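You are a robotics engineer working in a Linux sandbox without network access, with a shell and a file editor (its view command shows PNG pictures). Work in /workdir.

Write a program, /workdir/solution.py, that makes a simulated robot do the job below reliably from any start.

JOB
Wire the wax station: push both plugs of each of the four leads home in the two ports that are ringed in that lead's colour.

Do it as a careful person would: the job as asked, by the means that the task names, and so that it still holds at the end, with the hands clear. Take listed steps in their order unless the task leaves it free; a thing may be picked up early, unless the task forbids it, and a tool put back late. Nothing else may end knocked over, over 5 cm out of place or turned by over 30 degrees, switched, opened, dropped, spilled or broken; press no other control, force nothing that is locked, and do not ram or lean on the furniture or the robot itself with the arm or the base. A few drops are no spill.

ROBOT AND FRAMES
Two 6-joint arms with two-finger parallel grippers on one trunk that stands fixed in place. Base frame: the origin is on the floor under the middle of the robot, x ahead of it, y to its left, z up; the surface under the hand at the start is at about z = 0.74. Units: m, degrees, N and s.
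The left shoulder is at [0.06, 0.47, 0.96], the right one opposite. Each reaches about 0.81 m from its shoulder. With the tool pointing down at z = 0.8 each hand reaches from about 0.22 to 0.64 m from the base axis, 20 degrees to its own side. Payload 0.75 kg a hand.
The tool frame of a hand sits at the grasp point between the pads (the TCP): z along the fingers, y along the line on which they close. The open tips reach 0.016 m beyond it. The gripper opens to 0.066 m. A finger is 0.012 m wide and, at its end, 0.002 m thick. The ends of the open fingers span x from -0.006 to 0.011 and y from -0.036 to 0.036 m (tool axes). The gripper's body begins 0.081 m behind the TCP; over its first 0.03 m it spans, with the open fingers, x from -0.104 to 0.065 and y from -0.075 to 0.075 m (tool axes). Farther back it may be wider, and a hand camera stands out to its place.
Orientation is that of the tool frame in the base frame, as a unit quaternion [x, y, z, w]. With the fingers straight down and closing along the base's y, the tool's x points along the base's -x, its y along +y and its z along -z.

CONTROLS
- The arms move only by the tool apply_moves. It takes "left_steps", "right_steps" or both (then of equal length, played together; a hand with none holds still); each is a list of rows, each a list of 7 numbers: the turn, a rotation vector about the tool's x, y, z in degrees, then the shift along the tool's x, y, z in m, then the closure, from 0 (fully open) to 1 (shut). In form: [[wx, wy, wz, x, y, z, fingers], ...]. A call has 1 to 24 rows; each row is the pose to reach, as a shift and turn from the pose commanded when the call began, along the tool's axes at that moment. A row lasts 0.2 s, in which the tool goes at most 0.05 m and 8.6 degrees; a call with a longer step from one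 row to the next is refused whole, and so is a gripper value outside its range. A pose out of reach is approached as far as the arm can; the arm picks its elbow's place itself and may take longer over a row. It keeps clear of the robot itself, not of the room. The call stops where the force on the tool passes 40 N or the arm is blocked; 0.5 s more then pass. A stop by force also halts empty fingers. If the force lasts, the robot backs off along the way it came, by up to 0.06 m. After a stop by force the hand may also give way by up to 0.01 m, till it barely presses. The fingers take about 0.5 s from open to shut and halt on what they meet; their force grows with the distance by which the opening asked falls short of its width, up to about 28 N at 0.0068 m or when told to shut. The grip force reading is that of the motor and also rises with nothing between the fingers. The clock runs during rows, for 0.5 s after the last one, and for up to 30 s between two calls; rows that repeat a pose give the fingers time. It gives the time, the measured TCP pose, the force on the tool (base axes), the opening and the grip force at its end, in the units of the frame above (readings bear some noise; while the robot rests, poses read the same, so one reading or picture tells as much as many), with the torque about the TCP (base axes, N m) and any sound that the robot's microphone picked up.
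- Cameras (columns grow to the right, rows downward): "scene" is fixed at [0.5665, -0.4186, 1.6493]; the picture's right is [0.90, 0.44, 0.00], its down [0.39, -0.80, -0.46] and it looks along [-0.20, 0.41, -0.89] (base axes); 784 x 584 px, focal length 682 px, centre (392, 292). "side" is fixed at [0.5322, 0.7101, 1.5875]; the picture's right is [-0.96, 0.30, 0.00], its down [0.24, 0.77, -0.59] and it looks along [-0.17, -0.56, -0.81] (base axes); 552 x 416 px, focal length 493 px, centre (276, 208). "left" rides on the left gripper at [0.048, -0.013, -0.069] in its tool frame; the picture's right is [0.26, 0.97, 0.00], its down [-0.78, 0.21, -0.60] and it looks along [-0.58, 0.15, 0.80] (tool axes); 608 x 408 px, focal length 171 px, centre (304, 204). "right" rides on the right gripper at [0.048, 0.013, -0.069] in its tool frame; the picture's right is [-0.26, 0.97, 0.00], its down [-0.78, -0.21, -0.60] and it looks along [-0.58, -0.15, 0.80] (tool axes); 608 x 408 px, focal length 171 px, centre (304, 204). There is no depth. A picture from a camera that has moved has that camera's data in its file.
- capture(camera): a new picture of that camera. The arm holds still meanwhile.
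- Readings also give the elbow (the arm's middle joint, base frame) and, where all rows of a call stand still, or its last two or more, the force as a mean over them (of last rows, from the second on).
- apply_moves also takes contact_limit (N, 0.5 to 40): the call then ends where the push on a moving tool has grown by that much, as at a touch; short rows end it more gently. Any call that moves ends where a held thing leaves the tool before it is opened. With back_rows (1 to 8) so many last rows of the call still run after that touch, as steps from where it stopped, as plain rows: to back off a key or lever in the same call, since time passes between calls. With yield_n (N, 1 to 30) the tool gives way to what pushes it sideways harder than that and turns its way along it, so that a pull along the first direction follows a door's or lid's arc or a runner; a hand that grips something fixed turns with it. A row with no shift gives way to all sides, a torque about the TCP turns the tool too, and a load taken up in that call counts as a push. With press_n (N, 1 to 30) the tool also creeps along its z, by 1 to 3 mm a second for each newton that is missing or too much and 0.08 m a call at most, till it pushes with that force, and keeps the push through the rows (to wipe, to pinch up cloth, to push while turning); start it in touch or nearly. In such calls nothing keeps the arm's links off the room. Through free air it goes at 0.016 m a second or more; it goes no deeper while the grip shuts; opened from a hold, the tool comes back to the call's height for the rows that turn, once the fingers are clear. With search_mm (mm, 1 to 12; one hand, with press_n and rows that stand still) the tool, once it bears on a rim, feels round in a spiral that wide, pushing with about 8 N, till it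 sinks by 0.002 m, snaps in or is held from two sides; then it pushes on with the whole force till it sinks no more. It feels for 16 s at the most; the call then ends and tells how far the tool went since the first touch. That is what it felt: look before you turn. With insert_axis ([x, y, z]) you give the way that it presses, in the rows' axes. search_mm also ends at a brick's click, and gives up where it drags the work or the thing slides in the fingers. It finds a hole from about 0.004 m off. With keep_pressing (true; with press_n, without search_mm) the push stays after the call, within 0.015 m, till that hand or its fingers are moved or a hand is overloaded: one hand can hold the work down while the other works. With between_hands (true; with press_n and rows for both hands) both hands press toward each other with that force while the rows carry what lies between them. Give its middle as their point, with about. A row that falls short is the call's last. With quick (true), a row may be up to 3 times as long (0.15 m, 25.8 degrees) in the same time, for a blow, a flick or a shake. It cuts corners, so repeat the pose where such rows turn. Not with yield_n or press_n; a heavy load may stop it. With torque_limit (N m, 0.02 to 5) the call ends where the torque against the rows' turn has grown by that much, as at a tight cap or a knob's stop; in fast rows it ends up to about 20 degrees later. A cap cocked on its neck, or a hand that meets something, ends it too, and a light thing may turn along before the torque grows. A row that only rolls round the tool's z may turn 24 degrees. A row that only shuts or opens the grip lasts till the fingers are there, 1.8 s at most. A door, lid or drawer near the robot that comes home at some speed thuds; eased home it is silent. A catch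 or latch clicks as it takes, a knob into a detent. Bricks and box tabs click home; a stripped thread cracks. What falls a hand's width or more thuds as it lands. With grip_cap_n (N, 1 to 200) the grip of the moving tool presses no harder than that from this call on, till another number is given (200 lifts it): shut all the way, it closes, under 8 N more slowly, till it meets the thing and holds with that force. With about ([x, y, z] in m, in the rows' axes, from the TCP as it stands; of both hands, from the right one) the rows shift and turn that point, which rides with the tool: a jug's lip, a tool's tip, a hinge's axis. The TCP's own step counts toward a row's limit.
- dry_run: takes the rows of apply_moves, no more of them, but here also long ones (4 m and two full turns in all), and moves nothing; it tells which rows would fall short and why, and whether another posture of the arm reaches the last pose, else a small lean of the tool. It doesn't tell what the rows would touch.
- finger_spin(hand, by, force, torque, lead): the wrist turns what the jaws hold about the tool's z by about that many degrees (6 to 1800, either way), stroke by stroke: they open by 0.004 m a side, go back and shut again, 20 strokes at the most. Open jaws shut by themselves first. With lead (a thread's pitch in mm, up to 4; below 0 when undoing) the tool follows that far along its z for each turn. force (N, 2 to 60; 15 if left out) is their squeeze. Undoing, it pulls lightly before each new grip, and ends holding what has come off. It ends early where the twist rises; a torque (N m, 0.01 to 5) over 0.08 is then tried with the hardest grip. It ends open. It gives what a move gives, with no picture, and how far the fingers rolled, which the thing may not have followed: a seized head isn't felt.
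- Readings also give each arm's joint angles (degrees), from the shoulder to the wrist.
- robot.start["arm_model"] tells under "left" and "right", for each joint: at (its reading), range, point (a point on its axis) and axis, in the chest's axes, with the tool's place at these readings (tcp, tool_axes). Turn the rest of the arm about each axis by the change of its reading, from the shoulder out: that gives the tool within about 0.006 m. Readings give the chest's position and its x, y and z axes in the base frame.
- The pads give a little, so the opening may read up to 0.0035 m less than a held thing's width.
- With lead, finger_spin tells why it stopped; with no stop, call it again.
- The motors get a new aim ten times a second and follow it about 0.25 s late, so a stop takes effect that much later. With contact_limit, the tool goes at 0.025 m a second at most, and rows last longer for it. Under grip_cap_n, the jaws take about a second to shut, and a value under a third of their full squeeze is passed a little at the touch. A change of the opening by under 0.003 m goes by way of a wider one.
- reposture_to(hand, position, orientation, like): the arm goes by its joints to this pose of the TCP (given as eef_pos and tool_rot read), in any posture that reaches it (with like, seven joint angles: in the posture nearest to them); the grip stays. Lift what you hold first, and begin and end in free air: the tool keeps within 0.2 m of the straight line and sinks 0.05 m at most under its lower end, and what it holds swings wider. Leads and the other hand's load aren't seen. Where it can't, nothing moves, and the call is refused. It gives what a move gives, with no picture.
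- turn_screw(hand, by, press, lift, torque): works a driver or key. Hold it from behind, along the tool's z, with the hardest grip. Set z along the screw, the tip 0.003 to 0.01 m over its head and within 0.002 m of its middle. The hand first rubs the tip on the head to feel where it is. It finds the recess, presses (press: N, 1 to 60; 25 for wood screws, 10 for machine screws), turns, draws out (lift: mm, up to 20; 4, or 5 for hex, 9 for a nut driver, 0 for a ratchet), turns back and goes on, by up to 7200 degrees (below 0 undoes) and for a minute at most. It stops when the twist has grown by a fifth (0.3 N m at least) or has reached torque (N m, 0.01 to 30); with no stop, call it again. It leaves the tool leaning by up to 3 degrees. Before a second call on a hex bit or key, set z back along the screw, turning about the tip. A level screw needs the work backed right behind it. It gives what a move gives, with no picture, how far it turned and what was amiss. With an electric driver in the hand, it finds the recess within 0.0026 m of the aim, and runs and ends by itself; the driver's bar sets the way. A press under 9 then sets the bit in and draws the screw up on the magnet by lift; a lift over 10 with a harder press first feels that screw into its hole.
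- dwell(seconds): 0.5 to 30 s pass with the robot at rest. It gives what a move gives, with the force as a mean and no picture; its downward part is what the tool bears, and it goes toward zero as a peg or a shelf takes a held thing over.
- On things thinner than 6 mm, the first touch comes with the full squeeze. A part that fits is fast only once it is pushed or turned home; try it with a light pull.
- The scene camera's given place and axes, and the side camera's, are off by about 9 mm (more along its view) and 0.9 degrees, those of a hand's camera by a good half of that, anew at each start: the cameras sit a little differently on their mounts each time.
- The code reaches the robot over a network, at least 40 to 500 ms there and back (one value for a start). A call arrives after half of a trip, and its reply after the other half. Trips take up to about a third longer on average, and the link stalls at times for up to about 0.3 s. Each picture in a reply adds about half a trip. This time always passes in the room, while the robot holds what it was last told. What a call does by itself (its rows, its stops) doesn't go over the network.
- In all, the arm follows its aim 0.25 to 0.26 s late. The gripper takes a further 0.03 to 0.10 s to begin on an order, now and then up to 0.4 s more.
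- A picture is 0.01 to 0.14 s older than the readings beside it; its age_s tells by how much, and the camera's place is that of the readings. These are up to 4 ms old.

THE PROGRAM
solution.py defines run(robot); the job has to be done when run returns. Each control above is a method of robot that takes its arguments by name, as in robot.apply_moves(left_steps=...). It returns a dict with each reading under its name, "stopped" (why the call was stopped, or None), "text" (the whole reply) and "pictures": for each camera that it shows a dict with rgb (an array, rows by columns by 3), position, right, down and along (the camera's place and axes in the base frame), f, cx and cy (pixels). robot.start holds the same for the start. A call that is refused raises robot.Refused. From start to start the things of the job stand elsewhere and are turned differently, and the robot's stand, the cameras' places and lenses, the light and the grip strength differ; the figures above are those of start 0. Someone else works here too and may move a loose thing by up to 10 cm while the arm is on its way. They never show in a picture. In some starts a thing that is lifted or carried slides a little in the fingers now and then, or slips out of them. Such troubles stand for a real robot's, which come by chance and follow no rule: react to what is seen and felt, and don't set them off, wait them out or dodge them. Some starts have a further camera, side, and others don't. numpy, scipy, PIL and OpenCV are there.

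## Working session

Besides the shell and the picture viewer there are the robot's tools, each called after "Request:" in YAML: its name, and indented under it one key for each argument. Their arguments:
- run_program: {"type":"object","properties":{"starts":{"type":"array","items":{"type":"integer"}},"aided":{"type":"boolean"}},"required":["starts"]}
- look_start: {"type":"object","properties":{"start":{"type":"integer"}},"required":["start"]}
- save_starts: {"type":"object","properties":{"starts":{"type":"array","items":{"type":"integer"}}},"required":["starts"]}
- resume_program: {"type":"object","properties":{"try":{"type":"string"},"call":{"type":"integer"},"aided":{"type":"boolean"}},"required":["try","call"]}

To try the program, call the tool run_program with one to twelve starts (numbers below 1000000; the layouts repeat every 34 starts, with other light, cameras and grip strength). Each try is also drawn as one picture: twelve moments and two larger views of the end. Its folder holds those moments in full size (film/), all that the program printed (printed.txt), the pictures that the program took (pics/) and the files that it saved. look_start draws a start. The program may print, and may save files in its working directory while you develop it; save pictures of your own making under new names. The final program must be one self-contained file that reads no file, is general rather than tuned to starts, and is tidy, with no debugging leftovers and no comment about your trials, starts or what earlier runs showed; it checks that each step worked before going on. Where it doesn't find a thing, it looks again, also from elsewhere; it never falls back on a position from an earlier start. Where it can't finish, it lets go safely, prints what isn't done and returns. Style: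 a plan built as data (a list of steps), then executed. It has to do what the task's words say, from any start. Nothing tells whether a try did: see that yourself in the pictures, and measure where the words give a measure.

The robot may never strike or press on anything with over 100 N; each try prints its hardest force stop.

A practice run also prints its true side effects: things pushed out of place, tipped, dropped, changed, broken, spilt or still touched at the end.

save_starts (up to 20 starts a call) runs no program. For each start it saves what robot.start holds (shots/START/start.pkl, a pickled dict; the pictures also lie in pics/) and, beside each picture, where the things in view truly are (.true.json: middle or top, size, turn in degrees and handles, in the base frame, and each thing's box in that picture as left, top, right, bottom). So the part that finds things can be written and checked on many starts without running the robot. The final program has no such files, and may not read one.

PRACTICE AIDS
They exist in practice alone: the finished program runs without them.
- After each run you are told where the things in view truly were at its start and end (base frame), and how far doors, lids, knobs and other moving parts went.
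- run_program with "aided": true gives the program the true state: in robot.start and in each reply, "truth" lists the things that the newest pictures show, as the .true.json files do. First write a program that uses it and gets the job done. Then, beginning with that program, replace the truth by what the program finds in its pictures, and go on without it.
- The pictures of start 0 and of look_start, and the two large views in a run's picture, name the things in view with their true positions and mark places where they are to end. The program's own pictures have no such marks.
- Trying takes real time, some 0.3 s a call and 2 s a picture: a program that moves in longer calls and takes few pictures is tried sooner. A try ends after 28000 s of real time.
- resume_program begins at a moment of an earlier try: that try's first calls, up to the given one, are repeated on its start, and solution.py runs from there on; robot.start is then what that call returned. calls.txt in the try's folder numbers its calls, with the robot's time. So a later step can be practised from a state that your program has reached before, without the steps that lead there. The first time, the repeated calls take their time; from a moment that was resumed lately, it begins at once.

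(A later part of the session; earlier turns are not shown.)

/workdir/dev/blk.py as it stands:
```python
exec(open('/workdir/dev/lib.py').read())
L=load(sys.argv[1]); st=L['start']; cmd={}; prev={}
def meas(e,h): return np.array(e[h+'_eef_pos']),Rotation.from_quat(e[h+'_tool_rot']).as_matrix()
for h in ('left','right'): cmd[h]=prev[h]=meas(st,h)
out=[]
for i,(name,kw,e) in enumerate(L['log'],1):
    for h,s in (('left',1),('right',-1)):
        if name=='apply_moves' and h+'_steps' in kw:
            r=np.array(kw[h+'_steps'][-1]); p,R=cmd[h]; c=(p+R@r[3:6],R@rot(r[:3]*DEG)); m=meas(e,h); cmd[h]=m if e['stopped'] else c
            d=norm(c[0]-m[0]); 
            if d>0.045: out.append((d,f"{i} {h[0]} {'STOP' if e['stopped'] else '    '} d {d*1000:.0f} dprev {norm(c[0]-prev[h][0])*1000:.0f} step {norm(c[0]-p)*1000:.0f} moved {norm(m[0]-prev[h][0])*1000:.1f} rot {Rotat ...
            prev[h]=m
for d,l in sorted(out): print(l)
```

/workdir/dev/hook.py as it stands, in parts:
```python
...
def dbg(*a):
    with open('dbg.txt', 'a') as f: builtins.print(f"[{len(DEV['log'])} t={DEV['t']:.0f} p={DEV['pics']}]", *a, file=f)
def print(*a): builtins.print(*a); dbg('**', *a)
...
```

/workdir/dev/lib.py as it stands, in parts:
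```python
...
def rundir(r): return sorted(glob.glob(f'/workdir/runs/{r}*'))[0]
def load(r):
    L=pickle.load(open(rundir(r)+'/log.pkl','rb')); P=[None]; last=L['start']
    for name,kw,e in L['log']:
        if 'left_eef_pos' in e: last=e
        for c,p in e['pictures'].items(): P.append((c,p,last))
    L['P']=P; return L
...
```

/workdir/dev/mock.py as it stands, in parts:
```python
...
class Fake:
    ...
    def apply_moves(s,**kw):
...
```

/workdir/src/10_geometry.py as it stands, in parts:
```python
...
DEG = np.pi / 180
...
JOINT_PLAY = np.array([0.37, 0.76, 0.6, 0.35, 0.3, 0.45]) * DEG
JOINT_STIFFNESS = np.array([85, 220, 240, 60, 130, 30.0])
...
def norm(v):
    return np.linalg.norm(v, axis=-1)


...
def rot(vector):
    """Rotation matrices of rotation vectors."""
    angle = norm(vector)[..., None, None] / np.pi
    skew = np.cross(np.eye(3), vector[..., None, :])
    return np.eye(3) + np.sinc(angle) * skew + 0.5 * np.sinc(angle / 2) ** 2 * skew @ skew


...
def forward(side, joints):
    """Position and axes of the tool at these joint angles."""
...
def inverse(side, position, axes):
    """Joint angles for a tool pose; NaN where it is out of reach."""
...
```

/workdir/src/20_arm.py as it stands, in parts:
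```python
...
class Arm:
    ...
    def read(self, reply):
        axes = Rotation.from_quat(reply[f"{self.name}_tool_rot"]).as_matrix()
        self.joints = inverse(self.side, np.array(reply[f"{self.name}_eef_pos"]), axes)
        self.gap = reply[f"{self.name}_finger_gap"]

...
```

```bash
cd /workdir; grep -v TEXT runs/011*/dbg.txt | cut -c1-150 | awk '/Yellow plug/{p=1} /(Red|Green|Blue) plug/{p=0} p' | grep -v -e PLAN -e went | head -120; python3 dev/blk.py 011 | tail -32
```

```text
[429 t=651 p=55] ** Yellow plug, left hand: seat it.
[431 t=658 p=56]   fit [-0.3  0.4 -0.3] pitch -0.7 yaw 0.4 share 0.97
[434 t=664 p=56]   settled [ 0.5 -0.3 -0.1] sag [ 0.1 -0.2  0.4  0.2  0.8 -0.1] q [ -46.   35.  103.   23.   64. -145.]
[435 t=666 p=56]   down [ 0.7 -0.2  2.9] F [-4.3, 3.2, 6.9]
[436 t=667 p=56]   gap 11.3
[439 t=673 p=57]   fit [-0.1 -0.1 -0.1] pitch 0.5 yaw 0.2 share 0.64
[439 t=673 p=57]   ring [0. 0. 0.]
[442 t=680 p=57]   settled [ 0.7 -0.4 -0.8] sag [-0.1 -0.4  0.1  0.8  0.4 -0.4] q [-34.  26. 115.  53.  29. -75.]
[443 t=681 p=57]   feed 0.0 [-14.1   0.3   0.4] F [-5.3, 2.7, 2.0]
[444 t=682 p=57]   feed 0.0 [-12.1  -0.7  -0.1] F [-6.5, 1.7, 1.7]
[445 t=683 p=57]   feed 0.0 [-11.7  -1.1  -0.2] F [-10.5, 3.8, 7.1]
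[446 t=684 p=57]   feed 4.0 [-11.6  -1.2  -0.1] F [-7.1, -0.5, 3.1]
[447 t=685 p=57]   feed 8.0 [-9.4 -0.9  0.4] F [-6.3, 0.2, -1.0]
[448 t=686 p=57]   feed 12.0 [-8.7 -0.8  0.9] F [-10.7, 0.4, -2.1]
[449 t=688 p=57]   feed 16.0 [-6.1 -1.3  2.5] F [-13.9, 1.0, -2.0]
[450 t=689 p=57]   feed 20.0 [-4.7 -1.2  2.4] F [-18.8, 1.7, -1.3]
[451 t=690 p=57]   feed 24.0 [-3.8 -1.   2.4] F [-25.3, 2.2, 0.0]
[452 t=691 p=57]   feed 28.0 [-1.5 -1.   2.4] F [-22.5, 0.6, -2.9]
[453 t=691 p=58]   fit [ 0.1 -0.  -0. ] pitch -0.4 yaw 0.1 share 0.50
[453 t=691 p=58]   ring [ 0. -0. -0.]
[457 t=695 p=59]   ring [ 0.  -0.2 -0.2]
[457 t=695 p=59]   fit [-0.7 -0.2  0. ] pitch 0.4 yaw 0.4 share 0.79
[460 t=702 p=60] MOVE cost 1.60 r[378, 1, 749]-60 port y 0.083 hold [ 0.9  0.  12.2] tilt 22 roll 0 gap 0.024 seat 0 tail None crowd 0.01
[490 t=750 p=64] ** Yellow plug, right hand: lay it.
[493 t=759 p=65]   fit [ 0.2 -0.3  0.2] pitch 0.6 yaw 0.1 share 0.95
[495 t=764 p=65]   settled [-1.1  0.   0.3] sag [-0.1  0.1 -0.3  0.5  0.3  0. ] q [ 56.  29. 108.   1.  40. -17.]
[496 t=765 p=65]   down [0.6 2.2 0.2] F [-4.7, -4.4, 2.3]
[497 t=766 p=65]   gap 11.5
[500 t=773 p=65]   down [3.6 3.9 4.7] F [-0.7, 0.3, 2.1]
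[505 t=781 p=66] MOVE cost 0.05 y[305, 18, 748]-64 port y 0.139 hold [ 0.9  0.  12.2] tilt 22 roll 0 gap 0.024 seat 0 tail None crowd 0.00
[505 t=781 p=66] ** Yellow plug, left hand: seat it.
[508 t=791 p=67]   fit [-0.2  0.2 -0.2] pitch -1.1 yaw 0.2 share 0.97
[511 t=797 p=67]   settled [ 0.9  0.9 -0.1] sag [ 0.1 -0.1  0.1  0.2  0.1 -0.4] q [-61.  36.  99.  -4.  23.   9.]
[512 t=799 p=67]   down [ 1.6 -1.   3.2] F [-3.1, 5.3, 7.6]
[513 t=800 p=67]   gap 11.6
[516 t=805 p=68]   fit [-1.5 -0.1 -0.1] pitch 0.6 yaw 0.4 share 0.93
[516 t=805 p=68]   ring [0. 0. 0.]
[517 t=808 p=68]   settled [-1.4  0.4  0.2] sag [-0.  -0.1  0.1  0.5  0.1 -0.2] q [-44.  38.  88.  22.  41. -57.]
[518 t=809 p=68]   feed 0.0 [-14.1   0.6  -2.2] F [-6.1, 4.8, 2.7]
[519 t=810 p=68]   feed 0.0 [-13.3  -0.2  -3.1] F [-8.1, 4.4, 1.3]
[520 t=811 p=68]   feed 4.0 [-13.   -0.5  -3.1] F [-2.0, -2.5, 1.6]
[521 t=812 p=68]   feed 8.0 [-12.9  -0.5  -3. ] F [-7.1, -1.7, 1.7]
[522 t=814 p=68]   feed 12.0 [-12.8  -0.5  -3. ] F [-11.2, 0.3, -0.1]
[523 t=815 p=68]   feed 16.0 [-12.4  -0.5  -2.7] F [-15.6, -0.8, 0.7]
[524 t=816 p=68]   feed 20.0 [-12.3  -0.4  -2.6] F [-20.0, 0.9, 0.5]
[525 t=817 p=68]   feed 24.0 [-12.2  -0.3  -2.5] F [-22.6, 0.2, 0.0]
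[526 t=818 p=68]   feed 28.0 [-12.   -0.3  -2.4] F [-27.7, 1.6, 0.0]
[527 t=818 p=69]   fit [-1.7 -0.1  0. ] pitch 0.6 yaw 0.5 share 0.94
[527 t=818 p=69]   ring [-0.   0.4  0.3]
[528 t=820 p=69]   feed -0.0 [-19.3   0.9  -6.5] F [5.9, -5.3, -4.0]
[530 t=822 p=70]   fit [-1.6 -0.1 -0.1] pitch 0.6 yaw 0.5 share 0.95
[530 t=822 p=70]   ring [ 0.  -0.1 -0. ]
[532 t=826 p=70]   settled [ 0.4 -0.4 -0.3] sag [-0.2 -0.3  0.1  1.1  0.2 -1. ] q [-44.  38.  87.  21.  41. -57.]
[533 t=828 p=70]   feed 0.0 [-14.7   0.5   1.8] F [-6.4, 4.9, 0.5]
[534 t=829 p=70]   feed 0.0 [-12.1  -0.4   1.5] F [-6.9, 5.1, 2.0]
[535 t=830 p=70]   feed 0.0 [-10.6  -0.8   0.7] F [-6.3, 5.2, 1.8]
[536 t=831 p=70]   feed 4.0 [-10.2  -0.8   0.8] F [-1.8, -0.3, -0.9]
[537 t=832 p=70]   feed 8.0 [-9.5 -0.6  0.9] F [-8.4, 0.9, -3.9]
[538 t=833 p=70]   feed 12.0 [-8.6 -0.5  1. ] F [-10.3, 0.1, -4.0]
[539 t=834 p=70]   feed 16.0 [-5.7 -0.3  2.2] F [-9.8, -0.4, -4.5]
[540 t=836 p=70]   feed 20.0 [-4.3 -0.1  2.2] F [-19.2, 2.2, -2.6]
[541 t=837 p=70]   feed 24.0 [-3.2 -0.2  2.5] F [-23.8, 2.5, -2.9]
[542 t=838 p=70]   feed 28.0 [-2.8 -0.4  2.4] F [-26.0, 2.0, -4.1]
[543 t=838 p=71]   fit [-1.9 -0.1 -0.2] pitch -1.1 yaw -0.0 share 0.71
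[543 t=838 p=71]   ring [-0.   0.1  0.1]
[544 t=840 p=71]   feed -0.0 [-3.3 -0.8  1.7] F [15.4, -10.7, -9.9]
[545 t=841 p=71]   feed -0.0 [-3.4 -0.7  1.5] F [16.2, -9.8, -8.6]
[546 t=842 p=71]   feed -6.0 [-21.6 -11.1  -0.4] F [5.0, -3.6, -2.6]
[548 t=844 p=72]   fit [-1.5 -0.1 -0.3] pitch -1.5 yaw -0.1 share 0.94
[548 t=844 p=72]   ring [ 0. -0.  0.]
[550 t=849 p=72]   settled [-0.7 -0.3 -0.6] sag [-0.1 -0.3  0.   0.7  0.1 -0.5] q [-45.  38.  89.  26.  39. -62.]
[551 t=850 p=72]   feed 0.0 [-13.7  -0.5  -1.5] F [-3.0, 2.0, 0.6]
[552 t=851 p=72]   feed 0.0 [-12.8  -0.8  -2.3] F [-7.5, 5.6, 0.8]
[553 t=852 p=72]   feed 0.0 [-12.9  -1.3  -2.7] F [-9.8, 7.3, 3.5]
[554 t=854 p=72]   feed 4.0 [-12.7  -1.5  -2.6] F [-4.3, -0.7, 1.9]
[555 t=855 p=72]   feed 8.0 [-12.5  -1.5  -2.9] F [-9.5, -0.9, 1.6]
[556 t=856 p=72]   feed 12.0 [-12.6  -1.5  -2.8] F [-13.0, 0.6, -0.2]
[557 t=857 p=72]   feed 16.0 [-12.4  -1.5  -3. ] F [-14.7, -3.3, 0.6]
[558 t=858 p=72]   feed 20.0 [-12.3  -1.4  -2.9] F [-17.3, -3.1, 0.6]
[559 t=860 p=72]   feed 24.0 [-12.1  -1.3  -2.7] F [-23.3, -0.7, 1.9]
[560 t=861 p=72]   feed 28.0 [-12.   -1.2  -2.7] F [-28.4, 1.4, 0.2]
[561 t=861 p=73]   fit [-1.6 -0.1 -0.3] pitch -0.7 yaw 0.0 share 0.93
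[561 t=861 p=73]   ring [-0.   0.1  0.4]
[562 t=862 p=73]   feed -0.0 [-20.   -1.3  -2.9] F [6.2, -5.9, -3.1]
[564 t=864 p=74]   fit [-1.5 -0.1 -0.4] pitch -0.9 yaw -0.2 share 0.86
[564 t=864 p=74]   ring [0. 0. 0.]
[567 t=871 p=74]   settled [-0.4  0.3 -0.7] sag [-0.2 -0.3  0.2  1.1  0.1 -0.8] q [-45.  38.  89.  24.  39. -60.]
[568 t=872 p=74]   feed 0.0 [-14.2   1.6  -0.2] F [-5.7, 4.7, 1.7]
[569 t=873 p=74]   feed 0.0 [-11.8  -0.4   0.4] F [-6.7, 4.3, 1.8]
[570 t=874 p=74]   feed 0.0 [-11.5  -0.8   0.4] F [-9.3, 5.3, 3.1]
[571 t=876 p=74]   feed 4.0 [-9.3 -1.   1. ] F [-3.0, -2.3, -0.3]
[572 t=877 p=74]   feed 8.0 [-8.5 -0.9  1. ] F [-6.2, -1.0, -0.7]
[573 t=878 p=74]   feed 12.0 [-8.2 -0.6  1.1] F [-11.3, 1.7, -2.8]
[574 t=879 p=74]   feed 16.0 [-5.7 -0.4  1.7] F [-12.1, 0.2, -4.7]
[575 t=880 p=74]   feed 20.0 [-4.  -0.4  1.8] F [-18.5, 1.8, -3.5]
[576 t=881 p=74]   feed 24.0 [-2.9 -0.3  1.9] F [-23.4, 1.8, -2.5]
[577 t=882 p=74] HEARD snap
[577 t=882 p=74]   feed 28.0 [-0.2 -0.4  1.7] F [-21.2, -0.4, -5.8]
[578 t=884 p=74]   feed 31.0 [ 1.3 -0.2  1.6] F [-30.0, 2.1, -3.5]
[582 t=888 p=75]   ring [ 0.  -0.3 -0. ]
[582 t=888 p=75]   fit [ 0.9 -0.1  0.1] pitch -0.1 yaw 0.2 share 0.73
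[584 t=891 p=76]   ring [ 0.  -0.6 -0.2]
[584 t=891 p=76]   fit [0.8 0.3 0.2] pitch -0.7 yaw -0.6 share 0.65
[586 t=894 p=77]   ring [ 0.  -0.4 -0. ]
[586 t=894 p=77]   fit [-1.  -0.2  0. ] pitch 0.4 yaw 0.4 share 0.80
[588 t=897 p=78]   ring [ 0.  -0.1 -0.2]
[588 t=897 p=78]   fit [0.7 0.  0.1] pitch -0.3 yaw -0.0 share 0.69
[590 t=900 p=79]   ring [ 0.  -0.1  0.2]
[590 t=900 p=79]   fit [0.5 0.1 0. ] pitch -0.0 yaw 0.0 share 0.69
[593 t=907 p=80]   ring [ 0.  -0.2  0.3]
[593 t=907 p=80]   fit [ 1.2 -0.   0.1] pitch -0.5 yaw -0.1 share 0.75
[595 t=910 p=81]   ring [ 0.  -0.2  0.4]
[595 t=910 p=81]   fit [ 0.4 -0.1  0.1] pitch 0.2 yaw 0.5 share 0.83
[597 t=913 p=82]   ring [-0.   0.   0.5]
[597 t=913 p=82]   fit [ 1.1 -0.3  0.1] pitch -0.6 yaw 0.7 share 0.76
[598 t=916 p=82] ** Done: all eight plugs are home.
[598 t=916 p=82] END real 1355 cpu 72
270 r      d 71 dprev 72 step 15 moved 0.8 rot 5.9 dq [-6.1 -0.4 -1.1 -2.5 -1.2  0.3] F [-24.7, -8.3, 0.8]
526 l      d 72 dprev 72 step 10 moved 0.2 rot 6.3 dq [ 6.5 -0.8 -1.7  3.6 -1.  -0.4] F [-27.7, 1.6, 0.0]
542 l      d 72 dprev 72 step 11 moved 0.5 rot 6.5 dq [ 6.4 -0.6 -2.   3.7 -0.9 -0.7] F [-26.0, 2.0, -4.1]
560 l      d 72 dprev 72 step 10 moved 0.2 rot 6.6 dq [ 6.5 -0.9 -1.7  3.7 -0.9 -0.9] F [-28.4, 1.4, 0.2]
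484 l      d 73 dprev 73 step 13 moved 0.5 rot 6.0 dq [ 6.3 -0.1 -2.   2.8 -0.2 -0. ] F [-27.2, 7.5, -0.2]
189 l      d 77 dprev 80 step 17 moved 3.1 rot 6.4 dq [ 6.4 -0.  -1.3  2.2  0.1 -0.9] F [-13.9, -1.2, -4.4]
172 l      d 78 dprev 80 step 17 moved 2.9 rot 6.4 dq [ 6.4  0.3 -1.9  2.   0.6 -0.5] F [-14.3, -2.1, -3.3]
422 r      d 78 dprev 78 step 13 moved 0.4 rot 6.7 dq [-6.8 -0.3 -1.4 -2.5  0.   0.8] F [-25.1, -6.5, 0.7]
369 r      d 79 dprev 82 step 14 moved 3.7 rot 6.8 dq [-6.8 -0.4 -1.4 -2.2  0.8  0.3] F [-19.0, 0.0, -5.5]
578 l      d 79 dprev 80 step 10 moved 1.5 rot 7.0 dq [ 7.1 -0.6 -2.3  3.6 -0.3 -0.5] F [-30.0, 2.1, -3.5]
222 l      d 79 dprev 80 step 17 moved 0.7 rot 6.7 dq [ 6.6  0.1 -1.5  1.8  0.5 -0.8] F [-16.3, 0.6, -2.2]
103 l      d 79 dprev 80 step 14 moved 1.5 rot 6.6 dq [ 6.7 -0.  -1.8  2.5 -0.1 -0.5] F [-24.8, 6.7, -0.5]
239 l      d 81 dprev 82 step 16 moved 2.1 rot 6.3 dq [ 6.7 -0.4 -1.   2.1 -0.2 -0.4] F [-15.4, -3.6, 0.7]
387 r      d 81 dprev 83 step 14 moved 3.2 rot 6.9 dq [-7.  -0.4 -1.4 -2.   0.6  0.2] F [-18.4, -0.2, -4.6]
206 l      d 81 dprev 82 step 16 moved 0.6 rot 6.6 dq [ 6.8 -0.4 -0.9  1.8  0.2 -0.4] F [-17.4, -1.6, -1.1]
306 r      d 82 dprev 82 step 14 moved 0.9 rot 6.9 dq [-7.1 -0.4 -1.3 -2.7 -0.3  0.7] F [-25.5, -6.1, -0.9]
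85 l      d 82 dprev 84 step 16 moved 2.2 rot 6.7 dq [ 7.1 -0.6 -1.3  2.1 -0.4 -0.2] F [-24.6, 3.3, -2.5]
407 r      d 83 dprev 83 step 13 moved 0.2 rot 6.8 dq [-7.3 -0.6 -1.  -2.4  0.1  0.2] F [-21.2, 1.4, 1.3]
271 r      d 83 dprev 86 step 14 moved 2.8 rot 6.9 dq [-7.1 -0.7 -0.7 -3.1 -1.6  0.5] F [-26.8, -7.7, 1.5]
289 r      d 83 dprev 84 step 13 moved 0.2 rot 6.5 dq [-7.4 -0.2 -1.5 -2.4 -0.4 -0.2] F [-27.0, -6.8, 1.4]
370 r STOP d 92 dprev 92 step 13 moved 0.4 rot 7.6 dq [-8.  -0.2 -1.9 -2.5  0.1  0.2] F [-0.9, -3.1, -1.4]
190 l STOP d 92 dprev 92 step 15 moved 0.9 rot 7.5 dq [ 7.6 -0.  -1.4  2.6 -0.4 -1. ] F [0.3, 0.4, 0.8]
388 r STOP d 92 dprev 93 step 13 moved 0.9 rot 7.9 dq [-8.1 -0.3 -1.9 -2.2  0.3  0.3] F [-1.5, -2.3, -0.1]
223 l STOP d 93 dprev 96 step 16 moved 3.5 rot 7.7 dq [ 7.8 -0.3 -1.   1.6  0.1 -0.4] F [2.6, -3.6, 2.2]
307 r STOP d 93 dprev 96 step 14 moved 2.9 rot 7.7 dq [-8.1 -0.5 -1.6 -2.7  0.1  0.3] F [-0.2, -2.6, -1.3]
173 l STOP d 95 dprev 96 step 19 moved 2.0 rot 7.7 dq [ 7.9  0.2 -2.1  1.5  0.4 -0. ] F [0.6, 0.4, 1.7]
86 l STOP d 95 dprev 95 step 12 moved 1.0 rot 7.6 dq [ 8.3 -0.6 -1.5  2.3 -0.8  0.2] F [2.6, -4.0, 3.5]
408 r STOP d 96 dprev 96 step 13 moved 0.8 rot 7.6 dq [-8.6 -0.7 -1.3 -2.6 -0.1 -0.2] F [-2.9, -2.8, 0.7]
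290 r STOP d 97 dprev 97 step 14 moved 0.6 rot 7.6 dq [-8.6 -0.2 -1.8 -2.7 -0.6 -0.1] F [-2.4, -2.7, 0.1]
272 r STOP d 98 dprev 99 step 16 moved 1.8 rot 8.2 dq [-8.3 -0.6 -1.4 -3.3 -1.6  0.6] F [0.2, -1.7, -0.8]
207 l STOP d 99 dprev 97 step 16 moved 1.3 rot 7.7 dq [ 8.3 -0.5 -1.1  1.4  0.1  0.4] F [1.1, -3.0, -0.1]
240 l STOP d 99 dprev 98 step 17 moved 1.3 rot 7.9 dq [ 8.3 -0.5 -1.1  2.  -0.5 -0.4] F [1.5, -3.4, 0.1]
```

```bash
cd /workdir; ls shots/0 shots/0/pics; python3 - <<'E'
import json,glob
d=json.load(open(glob.glob('shots/0/pics/*scene.true.json')[0]))
print(json.dumps(d)[:2500])
E
sed -n 84,88p runs/011*/calls.txt | cut -c1-400
```

```text
shots/0:
pics
start.pkl

shots/0/pics:
000_left.json
000_left.png
000_left.true.json
000_right.json
000_right.png
000_right.true.json
000_scene.json
000_scene.png
000_scene.true.json
000_side.json
000_side.png
000_side.true.json
{"time_s": 0.0, "things": [{"name": "green lead", "centre": [0.321, 0.029, 0.744], "corners": [[0.279, 0.248, 0.746], [0.393, -0.183, 0.746], [0.393, -0.183, 0.746], [0.279, 0.248, 0.746]], "top_z": 0.746, "box": [349, 153, 412, 406]}, {"name": "green plug", "centre": [0.278, 0.269, 0.746], "size": [0.013, 0.013, 0.048], "yaw": -179.0, "tilt": 90, "foot_top_z": [0.738, 0.755], "box": [410, 133, 425, 155]}, {"name": "green plug", "centre": [0.398, -0.204, 0.746], "size": [0.013, 0.013, 0.048], "yaw": 14.0, "tilt": 90, "foot_top_z": [0.738, 0.755], "box": [338, 405, 353, 439]}, {"name": "red lead", "centre": [0.345, 0.239, 0.744], "corners": [[0.336, 0.463, 0.746], [0.376, 0.018, 0.746], [0.376, 0.018, 0.746], [0.336, 0.463, 0.746]], "top_z": 0.746, "box": [403, 78, 495, 285]}, {"name": "red plug", "centre": [0.336, 0.484, 0.746], "size": [0.013, 0.013, 0.048], "yaw": 180.0, "tilt": 90, "foot_top_z":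 [0.739, 0.754], "box": [492, 61, 505, 79]}, {"name": "red plug", "centre": [0.38, -0.003, 0.746], "size": [0.013, 0.013, 0.048], "yaw": 12.0, "tilt": 90, "foot_top_z": [0.739, 0.754], "box": [393, 284, 406, 313]}, {"name": "blue lead", "centre": [0.399, -0.028, 0.742], "corners": [[0.378, 0.195, 0.746], [0.421, -0.251, 0.746], [0.421, -0.251, 0.746], [0.378, 0.195, 0.746]], "top_z": 0.746, "box": [344, 199, 454, 460]}, {"name": "blue plug", "centre": [0.376, 0.216, 0.746], "size": [0.013, 0.013, 0.048], "yaw": -178.0, "tilt": 90, "foot_top_z": [0.74, 0.753], "box": [451, 177, 464, 201]}, {"name": "blue plug", "centre": [0.423, -0.273, 0.746], "size": [0.013, 0.013, 0.048], "yaw": 7.0, "tilt": 90, "foot_top_z": [0.74, 0.753], "box": [329, 459, 347, 494]}, {"name": "yellow lead", "centre": [0.328, 0.042, 0.742], "corners": [[0.307, -0.173, 0.746], [0.307, -0.173, 0.746], [0.359, 0.257, 0.746], [0.359, 0.257, 0.746]], "top_z": 0.746, "box": [299, 167, 459, 373]}, {"name": "yellow plug", "centre": [0.357, 0.281, 0.746], "size": [0.013, 0.013, 0.052], "yaw": 8.0, "tilt": 90, "foot_top_z": [0.74, 0.753], "box": [457, 144, 470, 168]}, {"name": "yellow plug", "centre": [0.308, -0.197, 0.746], "size": [0.013, 0.013, 0.052], "yaw": 155.0, "tilt": 90, "foot_top_z": [0.74, 0.753], "box": [281, 372, 301, 406]}]}
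84 151.9 s apply_moves
85 153.1 s apply_moves
86 154.2 s apply_moves
87 155.4 s apply_moves
88 156.6 s apply_moves
```

```bash
cd /workdir; python3 - <<'E'
import json,glob
for s in range(34):
    out={}
    names=set()
    for f in glob.glob(f'shots/{s}/pics/*.true.json'):
        for t in json.load(open(f))['things']:
            if t['name'].endswith('plug'): out[t['name'][0]]=tuple(int(x*1000) for x in t['size'])
            names.add(t['name'])
    print(s,[f"{k}{out[k][0]}x{out[k][2]}" for k in sorted(out)], sorted(n for n in names if 'plug' not in n and 'lead' not in n))
E
```

```text
0 ['b13x48', 'g13x48', 'r13x48', 'y13x52'] []
1 ['b13x48', 'g13x48', 'r13x48', 'y13x52'] []
2 ['b13x48', 'g13x48', 'r13x48', 'y13x52'] []
3 ['b13x48', 'g13x48', 'r13x48', 'y13x52'] []
4 ['b13x48', 'g13x48', 'r13x48', 'y13x52'] []
5 ['b13x48', 'g13x48', 'r13x48', 'y13x52'] []
6 ['b13x48', 'g13x48', 'r13x48', 'y13x52'] []
7 ['b13x48', 'g13x48', 'r13x48', 'y13x52'] []
8 ['b13x48', 'g13x48', 'r13x48', 'y13x52'] []
9 ['b13x48', 'g13x48', 'r13x48', 'y13x52'] []
10 ['b13x48', 'g13x48', 'r13x48', 'y13x52'] []
11 ['b13x48', 'g13x48', 'r13x48', 'y13x52'] []
12 ['b13x48', 'g13x48', 'r13x48', 'y13x52'] []
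13 ['b13x48', 'g13x48', 'r13x48', 'y13x52'] []
14 ['b13x48', 'g13x48', 'r13x48', 'y13x52'] []
15 ['b13x48', 'g13x48', 'r13x48', 'y13x52'] []
16 ['b13x48', 'g13x48', 'r13x48', 'y13x52'] []
17 ['b13x48', 'g13x48', 'r13x48', 'y13x52'] []
18 ['b13x48', 'g13x48', 'r13x48', 'y13x52'] []
19 ['b13x48', 'g13x48', 'r13x48', 'y13x52'] []
20 ['b13x48', 'g13x48', 'r13x48', 'y13x52'] []
21 ['b13x48', 'g13x48', 'r13x48', 'y13x52'] []
22 ['b13x48', 'g13x48', 'r13x48', 'y13x52'] []
23 ['b13x48', 'g13x48', 'r13x48', 'y13x52'] []
24 ['b13x48', 'g13x48', 'r13x48', 'y13x52'] []
25 ['b13x48', 'g13x48', 'r13x48', 'y13x52'] []
26 ['b13x48', 'g13x48', 'r13x48', 'y13x52'] []
27 ['b13x48', 'g13x48', 'r13x48', 'y13x52'] []
28 ['b13x48', 'g13x48', 'r13x48', 'y13x52'] []
29 ['b13x48', 'g13x48', 'r13x48', 'y13x52'] []
30 ['b13x48', 'g13x48', 'r13x48', 'y13x52'] []
31 ['b13x48', 'g13x48', 'r13x48', 'y13x52'] []
32 ['b13x48', 'g13x48', 'r13x48', 'y13x52'] []
33 ['b13x48', 'g13x48', 'r13x48', 'y13x52'] []
```

```bash
cd /workdir; cp solution.py dev/solution_011.py; cat > dev/exp4.py <<'E'

def run(robot):
    np.set_printoptions(precision=1, suppress=True, linewidth=200)
    import pickle, glob
    L = pickle.load(open(glob.glob('/workdir/runs/011*')[0] + '/log.pkl', 'rb'))
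    def meas(e, h='left'): return np.array(e[h + '_eef_pos']), Rotation.from_quat(e[h + '_tool_rot']).as_matrix()
    cmd = meas(L['start'])
    for name, kw, e in L['log'][:85]:
        if name == 'apply_moves' and 'left_steps' in kw:
            r = np.array(kw['left_steps'][-1]); cmd = (cmd[0] + cmd[1] @ r[3:6], cmd[1] @ rot(r[:3] * DEG))
    S = dict(aim=inverse(1, *cmd), q=inverse(1, *meas(robot.start)))
    q0 = S['q'].copy(); p0 = forward(1, q0)[0]; a0 = S['aim'].copy()
    lever = (forward(1, q0 + 1e-6 * np.eye(6))[0] - p0) / 1e-6
    per = lever @ X / JOINT_STIFFNESS
    def go(label, aims, **kw):
        o, R = forward(1, S['aim']); P, A = forward(1, np.array(aims))
        rows = np.c_[Rotation.from_matrix(R.T @ A).as_rotvec(degrees=True), (P - o) @ R, np.ones(len(P))]
        try: r = robot.apply_moves(left_steps=rows.tolist(), **kw)
        except robot.Refused as e: print(label, 'REFUSED', e); return
        S['q'] = inverse(1, *meas(r)); d = norm(P[-1] - meas(r)[0])
        print(label, 't', r['t'], 'd %.0f' % (d * 1000), 'dq', (aims[-1] - S['q']) / DEG, 'moved', (meas(r)[0] - p0) * 1000, 'F', r['left_force'], r['stopped'], r.get('heard'))
        print('    ', [l for l in r['text'].split('\n') if l and not l.startswith(('left', 'right', 'chest', 't:', 'heard', 'stop'))])
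        S['aim'] = S['q'] if r['stopped'] else aims[-1]
        return r
    for f in (27, 30, 33, 36):
        r = go(f'single {f}', [a0 + (f - 24) * per])
        if r['stopped']: break
    def ramp(f, label):
        goal = a0 + (f - 24) * per; n = int(np.ceil(norm(forward(1, goal)[0] - forward(1, S['aim'])[0]) / 0.03)) or 1
        return go(label, list(S['aim'] + np.linspace(0, 1, n + 1)[1:, None] * (goal - S['aim'])))
    ramp(20, 'back to 20')
    go('two rows 30', [a0 + 1 * per, a0 + 6 * per])
    ramp(20, 'back to 20')
    go('one row 30', [a0 + 6 * per])
    ramp(20, 'back to 20')
    axis = (forward(1, S['aim'])[1].T @ X).tolist()
    go('press 30', [S['aim']] * 8, press_n=30, insert_axis=axis)
    go('hold', [S['aim']])
E
cat src/10_geometry.py dev/exp4.py > solution.py; python3 -c "import solution"
```

```text
(no output)
```

Request:
resume_program:
  try: "011"
  call: 85

```text
refused: try: one of 003_start0, 004_start0, 005_start0, 005_start12, 006_start0, 007_start0, 008_start0, 009_start0, 010_start0, 011_start0
```

Request:
resume_program:
  try: "011_start0"
  call: 85

```text
start 0: the program ran to its end; ended at 164 s after 11 calls; force stops 0; side effects: green lead a is still touched; picture: runs/012_start0/film.png
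truly, at the start (base frame, m): green lead middle [0.321, 0.029, 0.744]; green plug middle [0.278, 0.269, 0.746], turned -179.0 degrees; green plug middle [0.398, -0.204, 0.746], turned 14.0 degrees; red lead middle [0.345, 0.239, 0.744]; red plug middle [0.336, 0.484, 0.746], turned 180.0 degrees; red plug middle [0.38, -0.003, 0.746], turned 12.0 degrees; blue lead middle [0.399, -0.028, 0.742]; blue plug middle [0.376, 0.216, 0.746], turned -178.0 degrees; blue plug middle [0.423, -0.273, 0.746], turned 7.0 degrees; yellow lead middle [0.328, 0.042, 0.742]; yellow plug middle [0.357, 0.281, 0.746], turned 8.0 degrees; yellow plug middle [0.308, -0.197, 0.746], turned 155.0 degrees
truly, at the end (base frame, m): green lead middle [0.34, -0.077, 0.751]; green plug middle [0.487, -0.012, 0.77], turned -144.0 degrees; green plug middle [0.415, -0.238, 0.747], turned -136.0 degrees; red lead middle [0.345, 0.239, 0.744]; red plug middle [0.336, 0.484, 0.746], turned 180.0 degrees; red plug middle [0.38, -0.003, 0.747], turned 12.0 degrees; blue lead middle [0.397, -0.014, 0.752]; blue plug middle [0.373, 0.219, 0.747], turned 9.0 degrees; blue plug middle [0.495, -0.17, 0.786], turned -46.0 degrees; yellow lead middle [0.328, 0.041, 0.742]; yellow plug middle [0.357, 0.281, 0.747], turned 13.0 degrees; yellow plug middle [0.307, -0.199, 0.747], turned -178.0 degrees
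single 27 t 154.0 d 103 dq [ 8.9 -0.7 -1.6  2.8 -1.6  0.2] moved [ 0.4 -0.6 -0.2] F [0.9, -5.4, 1.3] None None
     []
single 30 t 154.8 d 113 dq [ 9.8 -0.8 -1.9  2.9 -1.5  0.3] moved [ 0.4 -0.6 -0.2] F [-2.9, -3.3, -1.4] None None
     []
single 33 t 155.5 d 123 dq [10.6 -0.9 -1.9  3.7 -1.8 -0.7] moved [ 0.5 -0.1 -0.5] F [-7.5, -0.4, -0.4] None None
     []
single 36 t 156.3 d 134 dq [11.5 -0.9 -2.2  3.9 -1.8  0.1] moved [ 0.4  0.2 -0.4] F [-11.3, -1.1, -0.2] None None
     []
back to 20 t 157.3 d 85 dq [ 7.3 -0.6 -1.3  2.7 -1.5  0.1] moved [-5.  -4.8 -0.9] F [3.6, -3.0, 0.0] None None
     []
two rows 30 t 158.2 d 113 dq [ 9.7 -0.8 -1.8  3.4 -1.9  0. ] moved [ 0.1  0.2 -0.5] F [-4.8, -1.6, -1.4] None None
     []
back to 20 t 159.2 d 87 dq [ 7.5 -0.6 -1.2  2.9 -1.9 -0.2] moved [-7.  -5.2 -1.6] F [-0.2, -0.3, -0.2] None None
     []
one row 30 t 159.9 d 112 dq [ 9.6 -0.8 -1.7  3.7 -2.1 -0.4] moved [ 0.7  1.9 -1.3] F [-3.6, -2.1, -1.4] None None
     []
back to 20 t 161.0 d 89 dq [ 7.7 -0.5 -1.6  2.9 -1.5 -0.1] moved [-9.  -6.6 -2. ] F [2.3, -3.5, -0.7] None None
     []
press 30 t 163.2 d 101 dq [ 7.7 -7.6 11.6  9.  -7.9 -8.2] moved [  1.7 -32.2 -11.3] F [-21.7, 13.9, 4.7] None None
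     []
hold t 163.9 d 102 dq [ 7.7 -7.7 11.9  9.1 -8.1 -8.4] moved [  1.7 -32.5 -11.4] F [-21.1, 14.6, 3.7] None None
     []
```

```bash
cd /workdir; cat > dev/exp4.py <<'E'

def run(robot):
    np.set_printoptions(precision=1, suppress=True, linewidth=200)
    def meas(e, h='left'): return np.array(e[h + '_eef_pos']), Rotation.from_quat(e[h + '_tool_rot']).as_matrix()
    q0 = inverse(1, *meas(robot.start)); S = dict(aim=q0, q=q0)
    p0 = forward(1, q0)[0]; print(p0 * 1000, robot.start['left_force'], robot.start.get('heard'), robot.start['t'])
    lever = (forward(1, q0 + 1e-6 * np.eye(6))[0] - p0) / 1e-6
    per = lever @ X / JOINT_STIFFNESS
    a0 = q0 + np.sign(per) * 0.7 * JOINT_PLAY
    def go(label, aims, **kw):
        o, R = forward(1, S['aim']); P, A = forward(1, np.array(aims))
        rows = np.c_[Rotation.from_matrix(R.T @ A).as_rotvec(degrees=True), (P - o) @ R, np.ones(len(P))]
        try: r = robot.apply_moves(left_steps=rows.tolist(), **kw)
        except robot.Refused as e: print(label, 'REFUSED', e); return
        S['q'] = inverse(1, *meas(r)); d = norm(P[-1] - meas(r)[0])
        print(label, 't', r['t'], 'd %.0f' % (d * 1000), 'dq', (aims[-1] - S['q']) / DEG, 'moved', (meas(r)[0] - p0) * 1000, 'F', r['left_force'], r['stopped'], r.get('heard'))
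        S['aim'] = S['q'] if r['stopped'] else aims[-1]
        return r
    def ramp(f, label):
        goal = a0 + f * per; n = int(np.ceil(norm(forward(1, goal)[0] - forward(1, S['aim'])[0]) / 0.03)) or 1
        return go(label, list(S['aim'] + np.linspace(0, 1, n + 1)[1:, None] * (goal - S['aim'])))
    ramp(10, 'to 10'); ramp(20, 'to 20')
    for f in (24, 27, 30, 33, 36):
        r = go(f'single {f}', [a0 + f * per])
        if r['stopped']: break
    ramp(20, 'back to 20')
    go('two rows 30', [a0 + 25 * per, a0 + 30 * per])
    ramp(20, 'back to 20')
    go('one row 30', [a0 + 30 * per])
    ramp(20, 'back to 20')
    axis = (forward(1, S['aim'])[1].T @ X).tolist()
    go('press 30', [S['aim']] * 8, press_n=30, insert_axis=axis)
    go('hold', [S['aim']])
E
cat src/10_geometry.py dev/exp4.py > solution.py; python3 -c "import solution"
```

```text
(no output)
```

Request:
resume_program:
  try: "011_start0"
  call: 85

```text
start 0: the program ran to its end; ended at 164 s after 11 calls; force stops 1, the hardest at 40 N; side effects: green lead a is still touched; picture: runs/013_start0/film.png
truly, at the start (base frame, m): green lead middle [0.321, 0.029, 0.744]; green plug middle [0.278, 0.269, 0.746], turned -179.0 degrees; green plug middle [0.398, -0.204, 0.746], turned 14.0 degrees; red lead middle [0.345, 0.239, 0.744]; red plug middle [0.336, 0.484, 0.746], turned 180.0 degrees; red plug middle [0.38, -0.003, 0.746], turned 12.0 degrees; blue lead middle [0.399, -0.028, 0.742]; blue plug middle [0.376, 0.216, 0.746], turned -178.0 degrees; blue plug middle [0.423, -0.273, 0.746], turned 7.0 degrees; yellow lead middle [0.328, 0.042, 0.742]; yellow plug middle [0.357, 0.281, 0.746], turned 8.0 degrees; yellow plug middle [0.308, -0.197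, 0.746], turned 155.0 degrees
truly, at the end (base frame, m): green lead middle [0.341, -0.069, 0.754]; green plug middle [0.486, 0.019, 0.782], turned -166.0 degrees; green plug middle [0.415, -0.238, 0.747], turned -136.0 degrees; red lead middle [0.345, 0.239, 0.744]; red plug middle [0.336, 0.484, 0.746], turned 180.0 degrees; red plug middle [0.38, -0.003, 0.747], turned 12.0 degrees; blue lead middle [0.397, -0.014, 0.752]; blue plug middle [0.373, 0.219, 0.747], turned 9.0 degrees; blue plug middle [0.495, -0.17, 0.786], turned -46.0 degrees; yellow lead middle [0.328, 0.041, 0.742]; yellow plug middle [0.357, 0.281, 0.747], turned 14.0 degrees; yellow plug middle [0.307, -0.198, 0.747], turned 178.0 degrees
[481.1  23.2 794. ] [0.9, -1.9, -0.6] None 152.9
to 10 t 153.9 d 40 dq [ 3.3 -0.8 -0.9  1.  -0.2  0.2] moved [ 0.7 -0.6  0.3] F [-7.1, -3.7, -2.5] None None
to 20 t 154.8 d 74 dq [ 6.2 -1.  -1.5  2.2 -0.4 -0.2] moved [ 1.  -0.3  0.7] F [-22.5, 3.6, -5.1] None None
single 24 t 155.6 d 88 dq [ 7.4 -1.  -1.8  2.6 -0.4 -0.1] moved [ 1.  -0.2  1. ] F [-21.8, 0.0, -3.4] None None
single 27 t 156.6 d 100 dq [ 8.4 -1.3 -1.6  2.9 -0.8 -0.3] moved [-0.1 -1.1  0.5] F [-0.3, -0.1, -0.3] stopped in row 1 (left hand): the arm was blocked; the commanded pose is now the measured one None
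back to 20 t 157.8 d 75 dq [ 6.2 -1.  -1.5  2.1 -0.2  0.3] moved [ 1.  -0.7  0.6] F [-15.7, -3.0, -4.1] None None
two rows 30 t 158.9 d 111 dq [ 9.3 -1.4 -1.8  3.3 -0.7  0.1] moved [ 0.2 -1.3  0.3] F [1.4, -0.7, -0.9] stopped in row 2 (left hand): the arm was blocked; the commanded pose is now the measured one None
back to 20 t 160.1 d 74 dq [ 6.2 -1.  -1.5  2.3 -0.4 -0.1] moved [ 0.9 -0.3  0.9] F [-21.4, 3.4, -5.3] None None
one row 30 t 161.2 d 110 dq [ 9.3 -1.3 -1.6  3.5 -1.1 -0.5] moved [ 0.5 -0.8  1.3] F [0.2, -0.8, -1.5] stopped in row 1 (left hand): the arm was blocked; the commanded pose is now the measured one None
back to 20 t 162.4 d 74 dq [ 6.1 -0.9 -1.3  2.5 -0.5 -0. ] moved [ 1.4 -0.6  1.8] F [-13.9, -7.6, -3.0] None None
press 30 t 163.7 d 74 dq [ 6.  -2.2  1.5  4.3 -3.1 -2.6] moved [ 3.5 -2.3  0.6] F [3.9, -5.3, -1.4] stopped in row 4 (left hand): the force on the tool passed its limit at 40 N (the readings are from after the stop); the commanded pose is now the measured one None
hold t 164.4 d 0 dq [ 0.  -0.   0.  -0.1 -0.1  0.2] moved [ 3.4 -2.1  0.5] F [4.8, -5.5, -1.5] None None
```

```bash
cd /workdir; cat > dev/fd.py <<'E'
exec(open('/workdir/dev/lib.py').read())
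import re
np.set_printoptions(precision=2,suppress=True,linewidth=200,floatmode='fixed',sign=' ')
def track2(L):
    st=L['start']; cmd={}; out={}
    def meas(e,h): return np.array(e[h+'_eef_pos']),Rotation.from_quat(e[h+'_tool_rot']).as_matrix()
    for h in ('left','right'): cmd[h]=meas(st,h)
    for i,(name,kw,e) in enumerate(L['log'],1):
        for h,s in (('left',1),('right',-1)):
            if name=='apply_moves' and h+'_steps' in kw:
                r=np.array(kw[h+'_steps'][-1]); p,R=cmd[h]; c=(p+R@r[3:6],R@rot(r[:3]*DEG)); cmd[h]=meas(e,h) if e['stopped'] else c
                out[i]=dict(s=s,aim=inverse(s,*c),q=inverse(s,*meas(e,h)))
    return out
if __name__=='__main__':
    L=load(sys.argv[1]); T=track2(L)
    txt={}
    for l in open(rundir(sys.argv[1])+'/dbg.txt'):
        m=re.match(r'\[(\d+) .*?\]\s+(settled \[.*?\]|feed \S+ \[.*?\])',l)
        if m: txt[int(m[1])]=m[2]
    for a in sys.argv[2:]:
        a,b=map(int,a.split('-')); print()
        for i in range(a,b+1):
            if i in T:
                p=max(k for k in T if k<i and T[k]['s']==T[i]['s'])
                print(i,'daim',(T[i]['aim']-T[p]['aim'])/DEG,'dq',(T[i]['q']-T[p]['q'])/DEG,'lead',(T[i]['aim']-T[i]['q'])/DEG,txt.get(i,''))
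E
python3 dev/fd.py 011 74-78 92-96 196-200 229-233 517-519 531-534 549-552 565-569
```

```text
74 daim [ 1.40  0.81 -2.76 -5.12  1.46  6.73] dq [ 1.43  0.69 -2.72 -5.11  1.70  6.68] lead [ 0.12  0.00  0.06 -0.28 -0.70 -0.03] 
75 daim [-0.08 -0.04 -0.02  0.54 -0.71 -0.65] dq [-0.24 -0.07 -0.06  0.61 -0.60 -0.88] lead [ 0.29  0.03  0.10 -0.34 -0.81  0.21] settled [-1.3 -0.4  0. ]
76 daim [ 0.64  0.69 -1.32 -0.60  0.16  1.22] dq [ 0.68  0.86 -1.40 -0.83  0.26  1.39] lead [ 0.25 -0.15  0.18 -0.11 -0.91  0.04] feed 0.0 [-14.5   0.3  -1.8]
77 daim [ 0.26  0.35 -0.69 -0.33  0.21  0.58] dq [ 0.13  0.38 -0.89 -0.35  0.41  0.53] lead [ 0.38 -0.18  0.38 -0.09 -1.12  0.09] feed 0.0 [-12.1  -0.8  -1.2]
78 daim [ 0.26  0.35 -0.70 -0.33  0.21  0.58] dq [ 0.40  0.07 -0.13  0.04 -0.65  0.25] lead [ 0.24  0.10 -0.19 -0.45 -0.26  0.42] feed 0.0 [-8.  -0.4 -0.3]

92 daim [ 1.59  2.45 -3.81 -1.86  0.80  2.78] dq [ 1.09  0.77 -3.00 -2.05  0.76  2.55] lead [ 0.14  0.95 -1.05 -0.04  0.51  0.17] 
93 daim [-0.19  0.14  0.04  0.52  0.09 -0.41] dq [-0.17  0.23 -0.11  0.57  0.40 -0.27] lead [ 0.13  0.87 -0.90 -0.09  0.20  0.03] settled [0.6 0.7 0.1]
94 daim [ 0.48  0.63 -1.21 -0.59  0.15  0.97] dq [ 0.35  0.82 -1.58 -0.48  0.48  1.00] lead [ 0.26  0.68 -0.53 -0.21 -0.14 -0.01] feed 0.0 [-14.1  -0.9   1.5]
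95 daim [ 0.26  0.35 -0.69 -0.33  0.20  0.58] dq [ 0.26  0.40 -0.68 -0.36  0.04  0.56] lead [ 0.25  0.63 -0.55 -0.18  0.02  0.01] feed 0.0 [-11.1  -1.2   1. ]
96 daim [ 0.26  0.35 -0.70 -0.33  0.21  0.58] dq [ 0.25  0.03  0.07 -0.03 -0.43  0.17] lead [ 0.26  0.95 -1.31 -0.47  0.66  0.42] feed 0.0 [-9.1 -0.5  0.7]

196 daim [ 0.30  2.59 -3.10  1.56  0.14 -0.98] dq [ 0.34  0.93 -2.14  2.40 -0.09 -2.26] lead [ 0.06  0.68 -0.80 -0.38  0.61  0.40] 
197 daim [-0.12  0.05  0.05 -0.08  0.21  0.17] dq [-0.14 -0.07  0.21 -0.56  0.10  0.45] lead [ 0.08  0.80 -0.97  0.10  0.72  0.12] settled [-0.7 -0.3  0.4]
198 daim [ 0.52  0.76 -1.46 -0.96  0.51  1.57] dq [ 0.53  0.81 -1.59 -0.21  0.75  1.07] lead [ 0.07  0.74 -0.85 -0.65  0.47  0.62] feed 0.0 [-12.9   0.6  -1.1]
199 daim [ 0.26  0.34 -0.69 -0.66  0.20  0.87] dq [ 0.09  0.43 -0.79 -0.80  0.33  0.85] lead [ 0.24  0.65 -0.74 -0.51  0.34  0.64] feed 0.0 [-11.4  -0.5  -1.9]
200 daim [ 0.26  0.34 -0.70 -0.65  0.21  0.86] dq [ 0.18  0.23 -0.62 -0.67  0.26  0.93] lead [ 0.32  0.76 -0.82 -0.49  0.30  0.58] feed 0.0 [-9.2 -0.9 -1.2]

229 daim [ 0.56  1.32 -3.98 -2.47  1.25  3.36] dq [ 0.41  1.40 -3.31 -1.60  1.02  2.27] lead [ 0.34  0.77 -0.62 -0.12 -0.22  0.45] 
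230 daim [ 0.06 -0.04  0.25 -0.01 -0.35  0.09] dq [ 0.10  0.05  0.14 -0.18 -0.39  0.50] lead [ 0.30  0.69 -0.51  0.05 -0.18  0.04] settled [ 0.4 -0.3 -0.1]
231 daim [ 0.51  0.58 -1.20 -1.17  0.35  1.43] dq [ 0.58  0.63 -1.48 -2.05  0.70  1.97] lead [ 0.23  0.64 -0.24  0.93 -0.53 -0.50] feed 0.0 [-13.8  -1.6   0. ]
232 daim [ 0.26  0.34 -0.69 -0.65  0.20  0.86] dq [ 0.28  0.33 -0.66 -0.84  0.09  1.12] lead [ 0.21  0.65 -0.26  1.12 -0.42 -0.77] feed 0.0 [-10.9  -1.8   0. ]
233 daim [ 0.26  0.34 -0.70 -0.64  0.21  0.85] dq [ 0.19  0.43 -0.70 -0.65  0.23  0.66] lead [ 0.28  0.56 -0.26  1.13 -0.43 -0.57] feed 0.0 [-8.8 -2.1 -1. ]

517 daim [ 1.05  1.27 -2.76 -2.50  1.90  4.49] dq [ 0.87  1.16 -2.73 -1.91  1.84  3.75] lead [ 0.37  0.69 -0.56  0.16  0.28  0.21] settled [-1.4  0.4  0.2]
518 daim [ 0.56  0.75 -1.36 -0.28  0.14  0.93] dq [ 0.66  1.10 -1.65 -0.57  0.38  1.18] lead [ 0.27  0.34 -0.27  0.46  0.05 -0.04] feed 0.0 [-14.1   0.6  -2.2]
519 daim [ 0.25  0.34 -0.67 -0.21  0.22  0.47] dq [ 0.05  0.28 -0.38 -0.23  0.10  0.47] lead [ 0.47  0.40 -0.56  0.48  0.17 -0.04] feed 0.0 [-13.3  -0.2  -3.1]

531 daim [ 1.52  2.27 -3.54 -1.40  1.94  2.47] dq [ 0.90  0.62 -2.56 -1.14  1.98  2.01] lead [ 0.14  0.52 -0.67  0.66  0.54 -0.39] 
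532 daim [-0.13  0.01  0.07  0.38 -0.25 -0.41] dq [-0.11  0.15 -0.14  0.24 -0.21 -0.19] lead [ 0.13  0.39 -0.46  0.80  0.50 -0.60] settled [ 0.4 -0.4 -0.3]
533 daim [ 0.47  0.57 -1.14 -0.23  0.36  0.69] dq [ 0.47  0.35 -0.79 -0.16  0.23  0.55] lead [ 0.13  0.61 -0.81  0.74  0.63 -0.46] feed 0.0 [-14.7   0.5   1.8]
534 daim [ 0.25  0.35 -0.67 -0.21  0.22  0.47] dq [ 0.10  0.47 -0.86 -0.10  0.42  0.28] lead [ 0.27  0.48 -0.62  0.63  0.44 -0.27] feed 0.0 [-12.1  -0.4   1.5]

549 daim [ 0.82  1.17 -1.68 -1.23  0.70  2.22] dq [ 0.95  1.11 -1.39 -1.29 -0.08  2.03] lead [ 0.19  0.57 -0.74  0.44  0.67 -0.14] 
550 daim [-0.05  0.08 -0.21  0.27  0.13 -0.21] dq [-0.18  0.23 -0.42  0.36  0.48 -0.33] lead [ 0.33  0.42 -0.54  0.35  0.32 -0.02] settled [-0.7 -0.3 -0.6]
551 daim [ 0.62  0.55 -1.16 -0.51  0.13  1.07] dq [ 0.64  0.67 -1.46 -0.69  0.40  1.31] lead [ 0.31  0.30 -0.24  0.53  0.05 -0.25] feed 0.0 [-13.7  -0.5  -1.5]
552 daim [ 0.25  0.33 -0.65 -0.24  0.20  0.51] dq [ 0.12  0.19 -0.24 -0.32 -0.06  0.46] lead [ 0.45  0.45 -0.65  0.61  0.30 -0.21] feed 0.0 [-12.8  -0.8  -2.3]

565 daim [ 1.68  2.39 -3.16 -0.46  0.48  1.11] dq [ 1.21  0.88 -2.66 -1.24  0.77  1.54] lead [ 0.14  0.49 -0.46  0.70  0.35 -0.26] 
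566 daim [-0.18  0.01  0.37  0.48 -0.15 -0.28] dq [-0.32  0.11  0.22  0.78 -0.07 -0.58] lead [ 0.28  0.38 -0.31  0.41  0.27  0.05] 
567 daim [ 0.07 -0.08  0.19 -0.14 -0.09  0.19] dq [ 0.18 -0.11  0.35 -0.52 -0.25  0.70] lead [ 0.18  0.41 -0.47  0.79  0.43 -0.47] settled [-0.4  0.3 -0.7]
568 daim [ 0.45  0.67 -1.38 -0.19  0.50  0.63] dq [ 0.52  0.66 -1.41 -0.49  0.56  0.83] lead [ 0.10  0.43 -0.44  1.09  0.38 -0.67] feed 0.0 [-14.2   1.6  -0.2]
569 daim [ 0.25  0.34 -0.66 -0.23  0.20  0.50] dq [ 0.09  0.34 -0.82 -0.40  0.25  0.83] lead [ 0.26  0.42 -0.29  1.26  0.33 -1.00] feed 0.0 [-11.8  -0.4   0.4]
```

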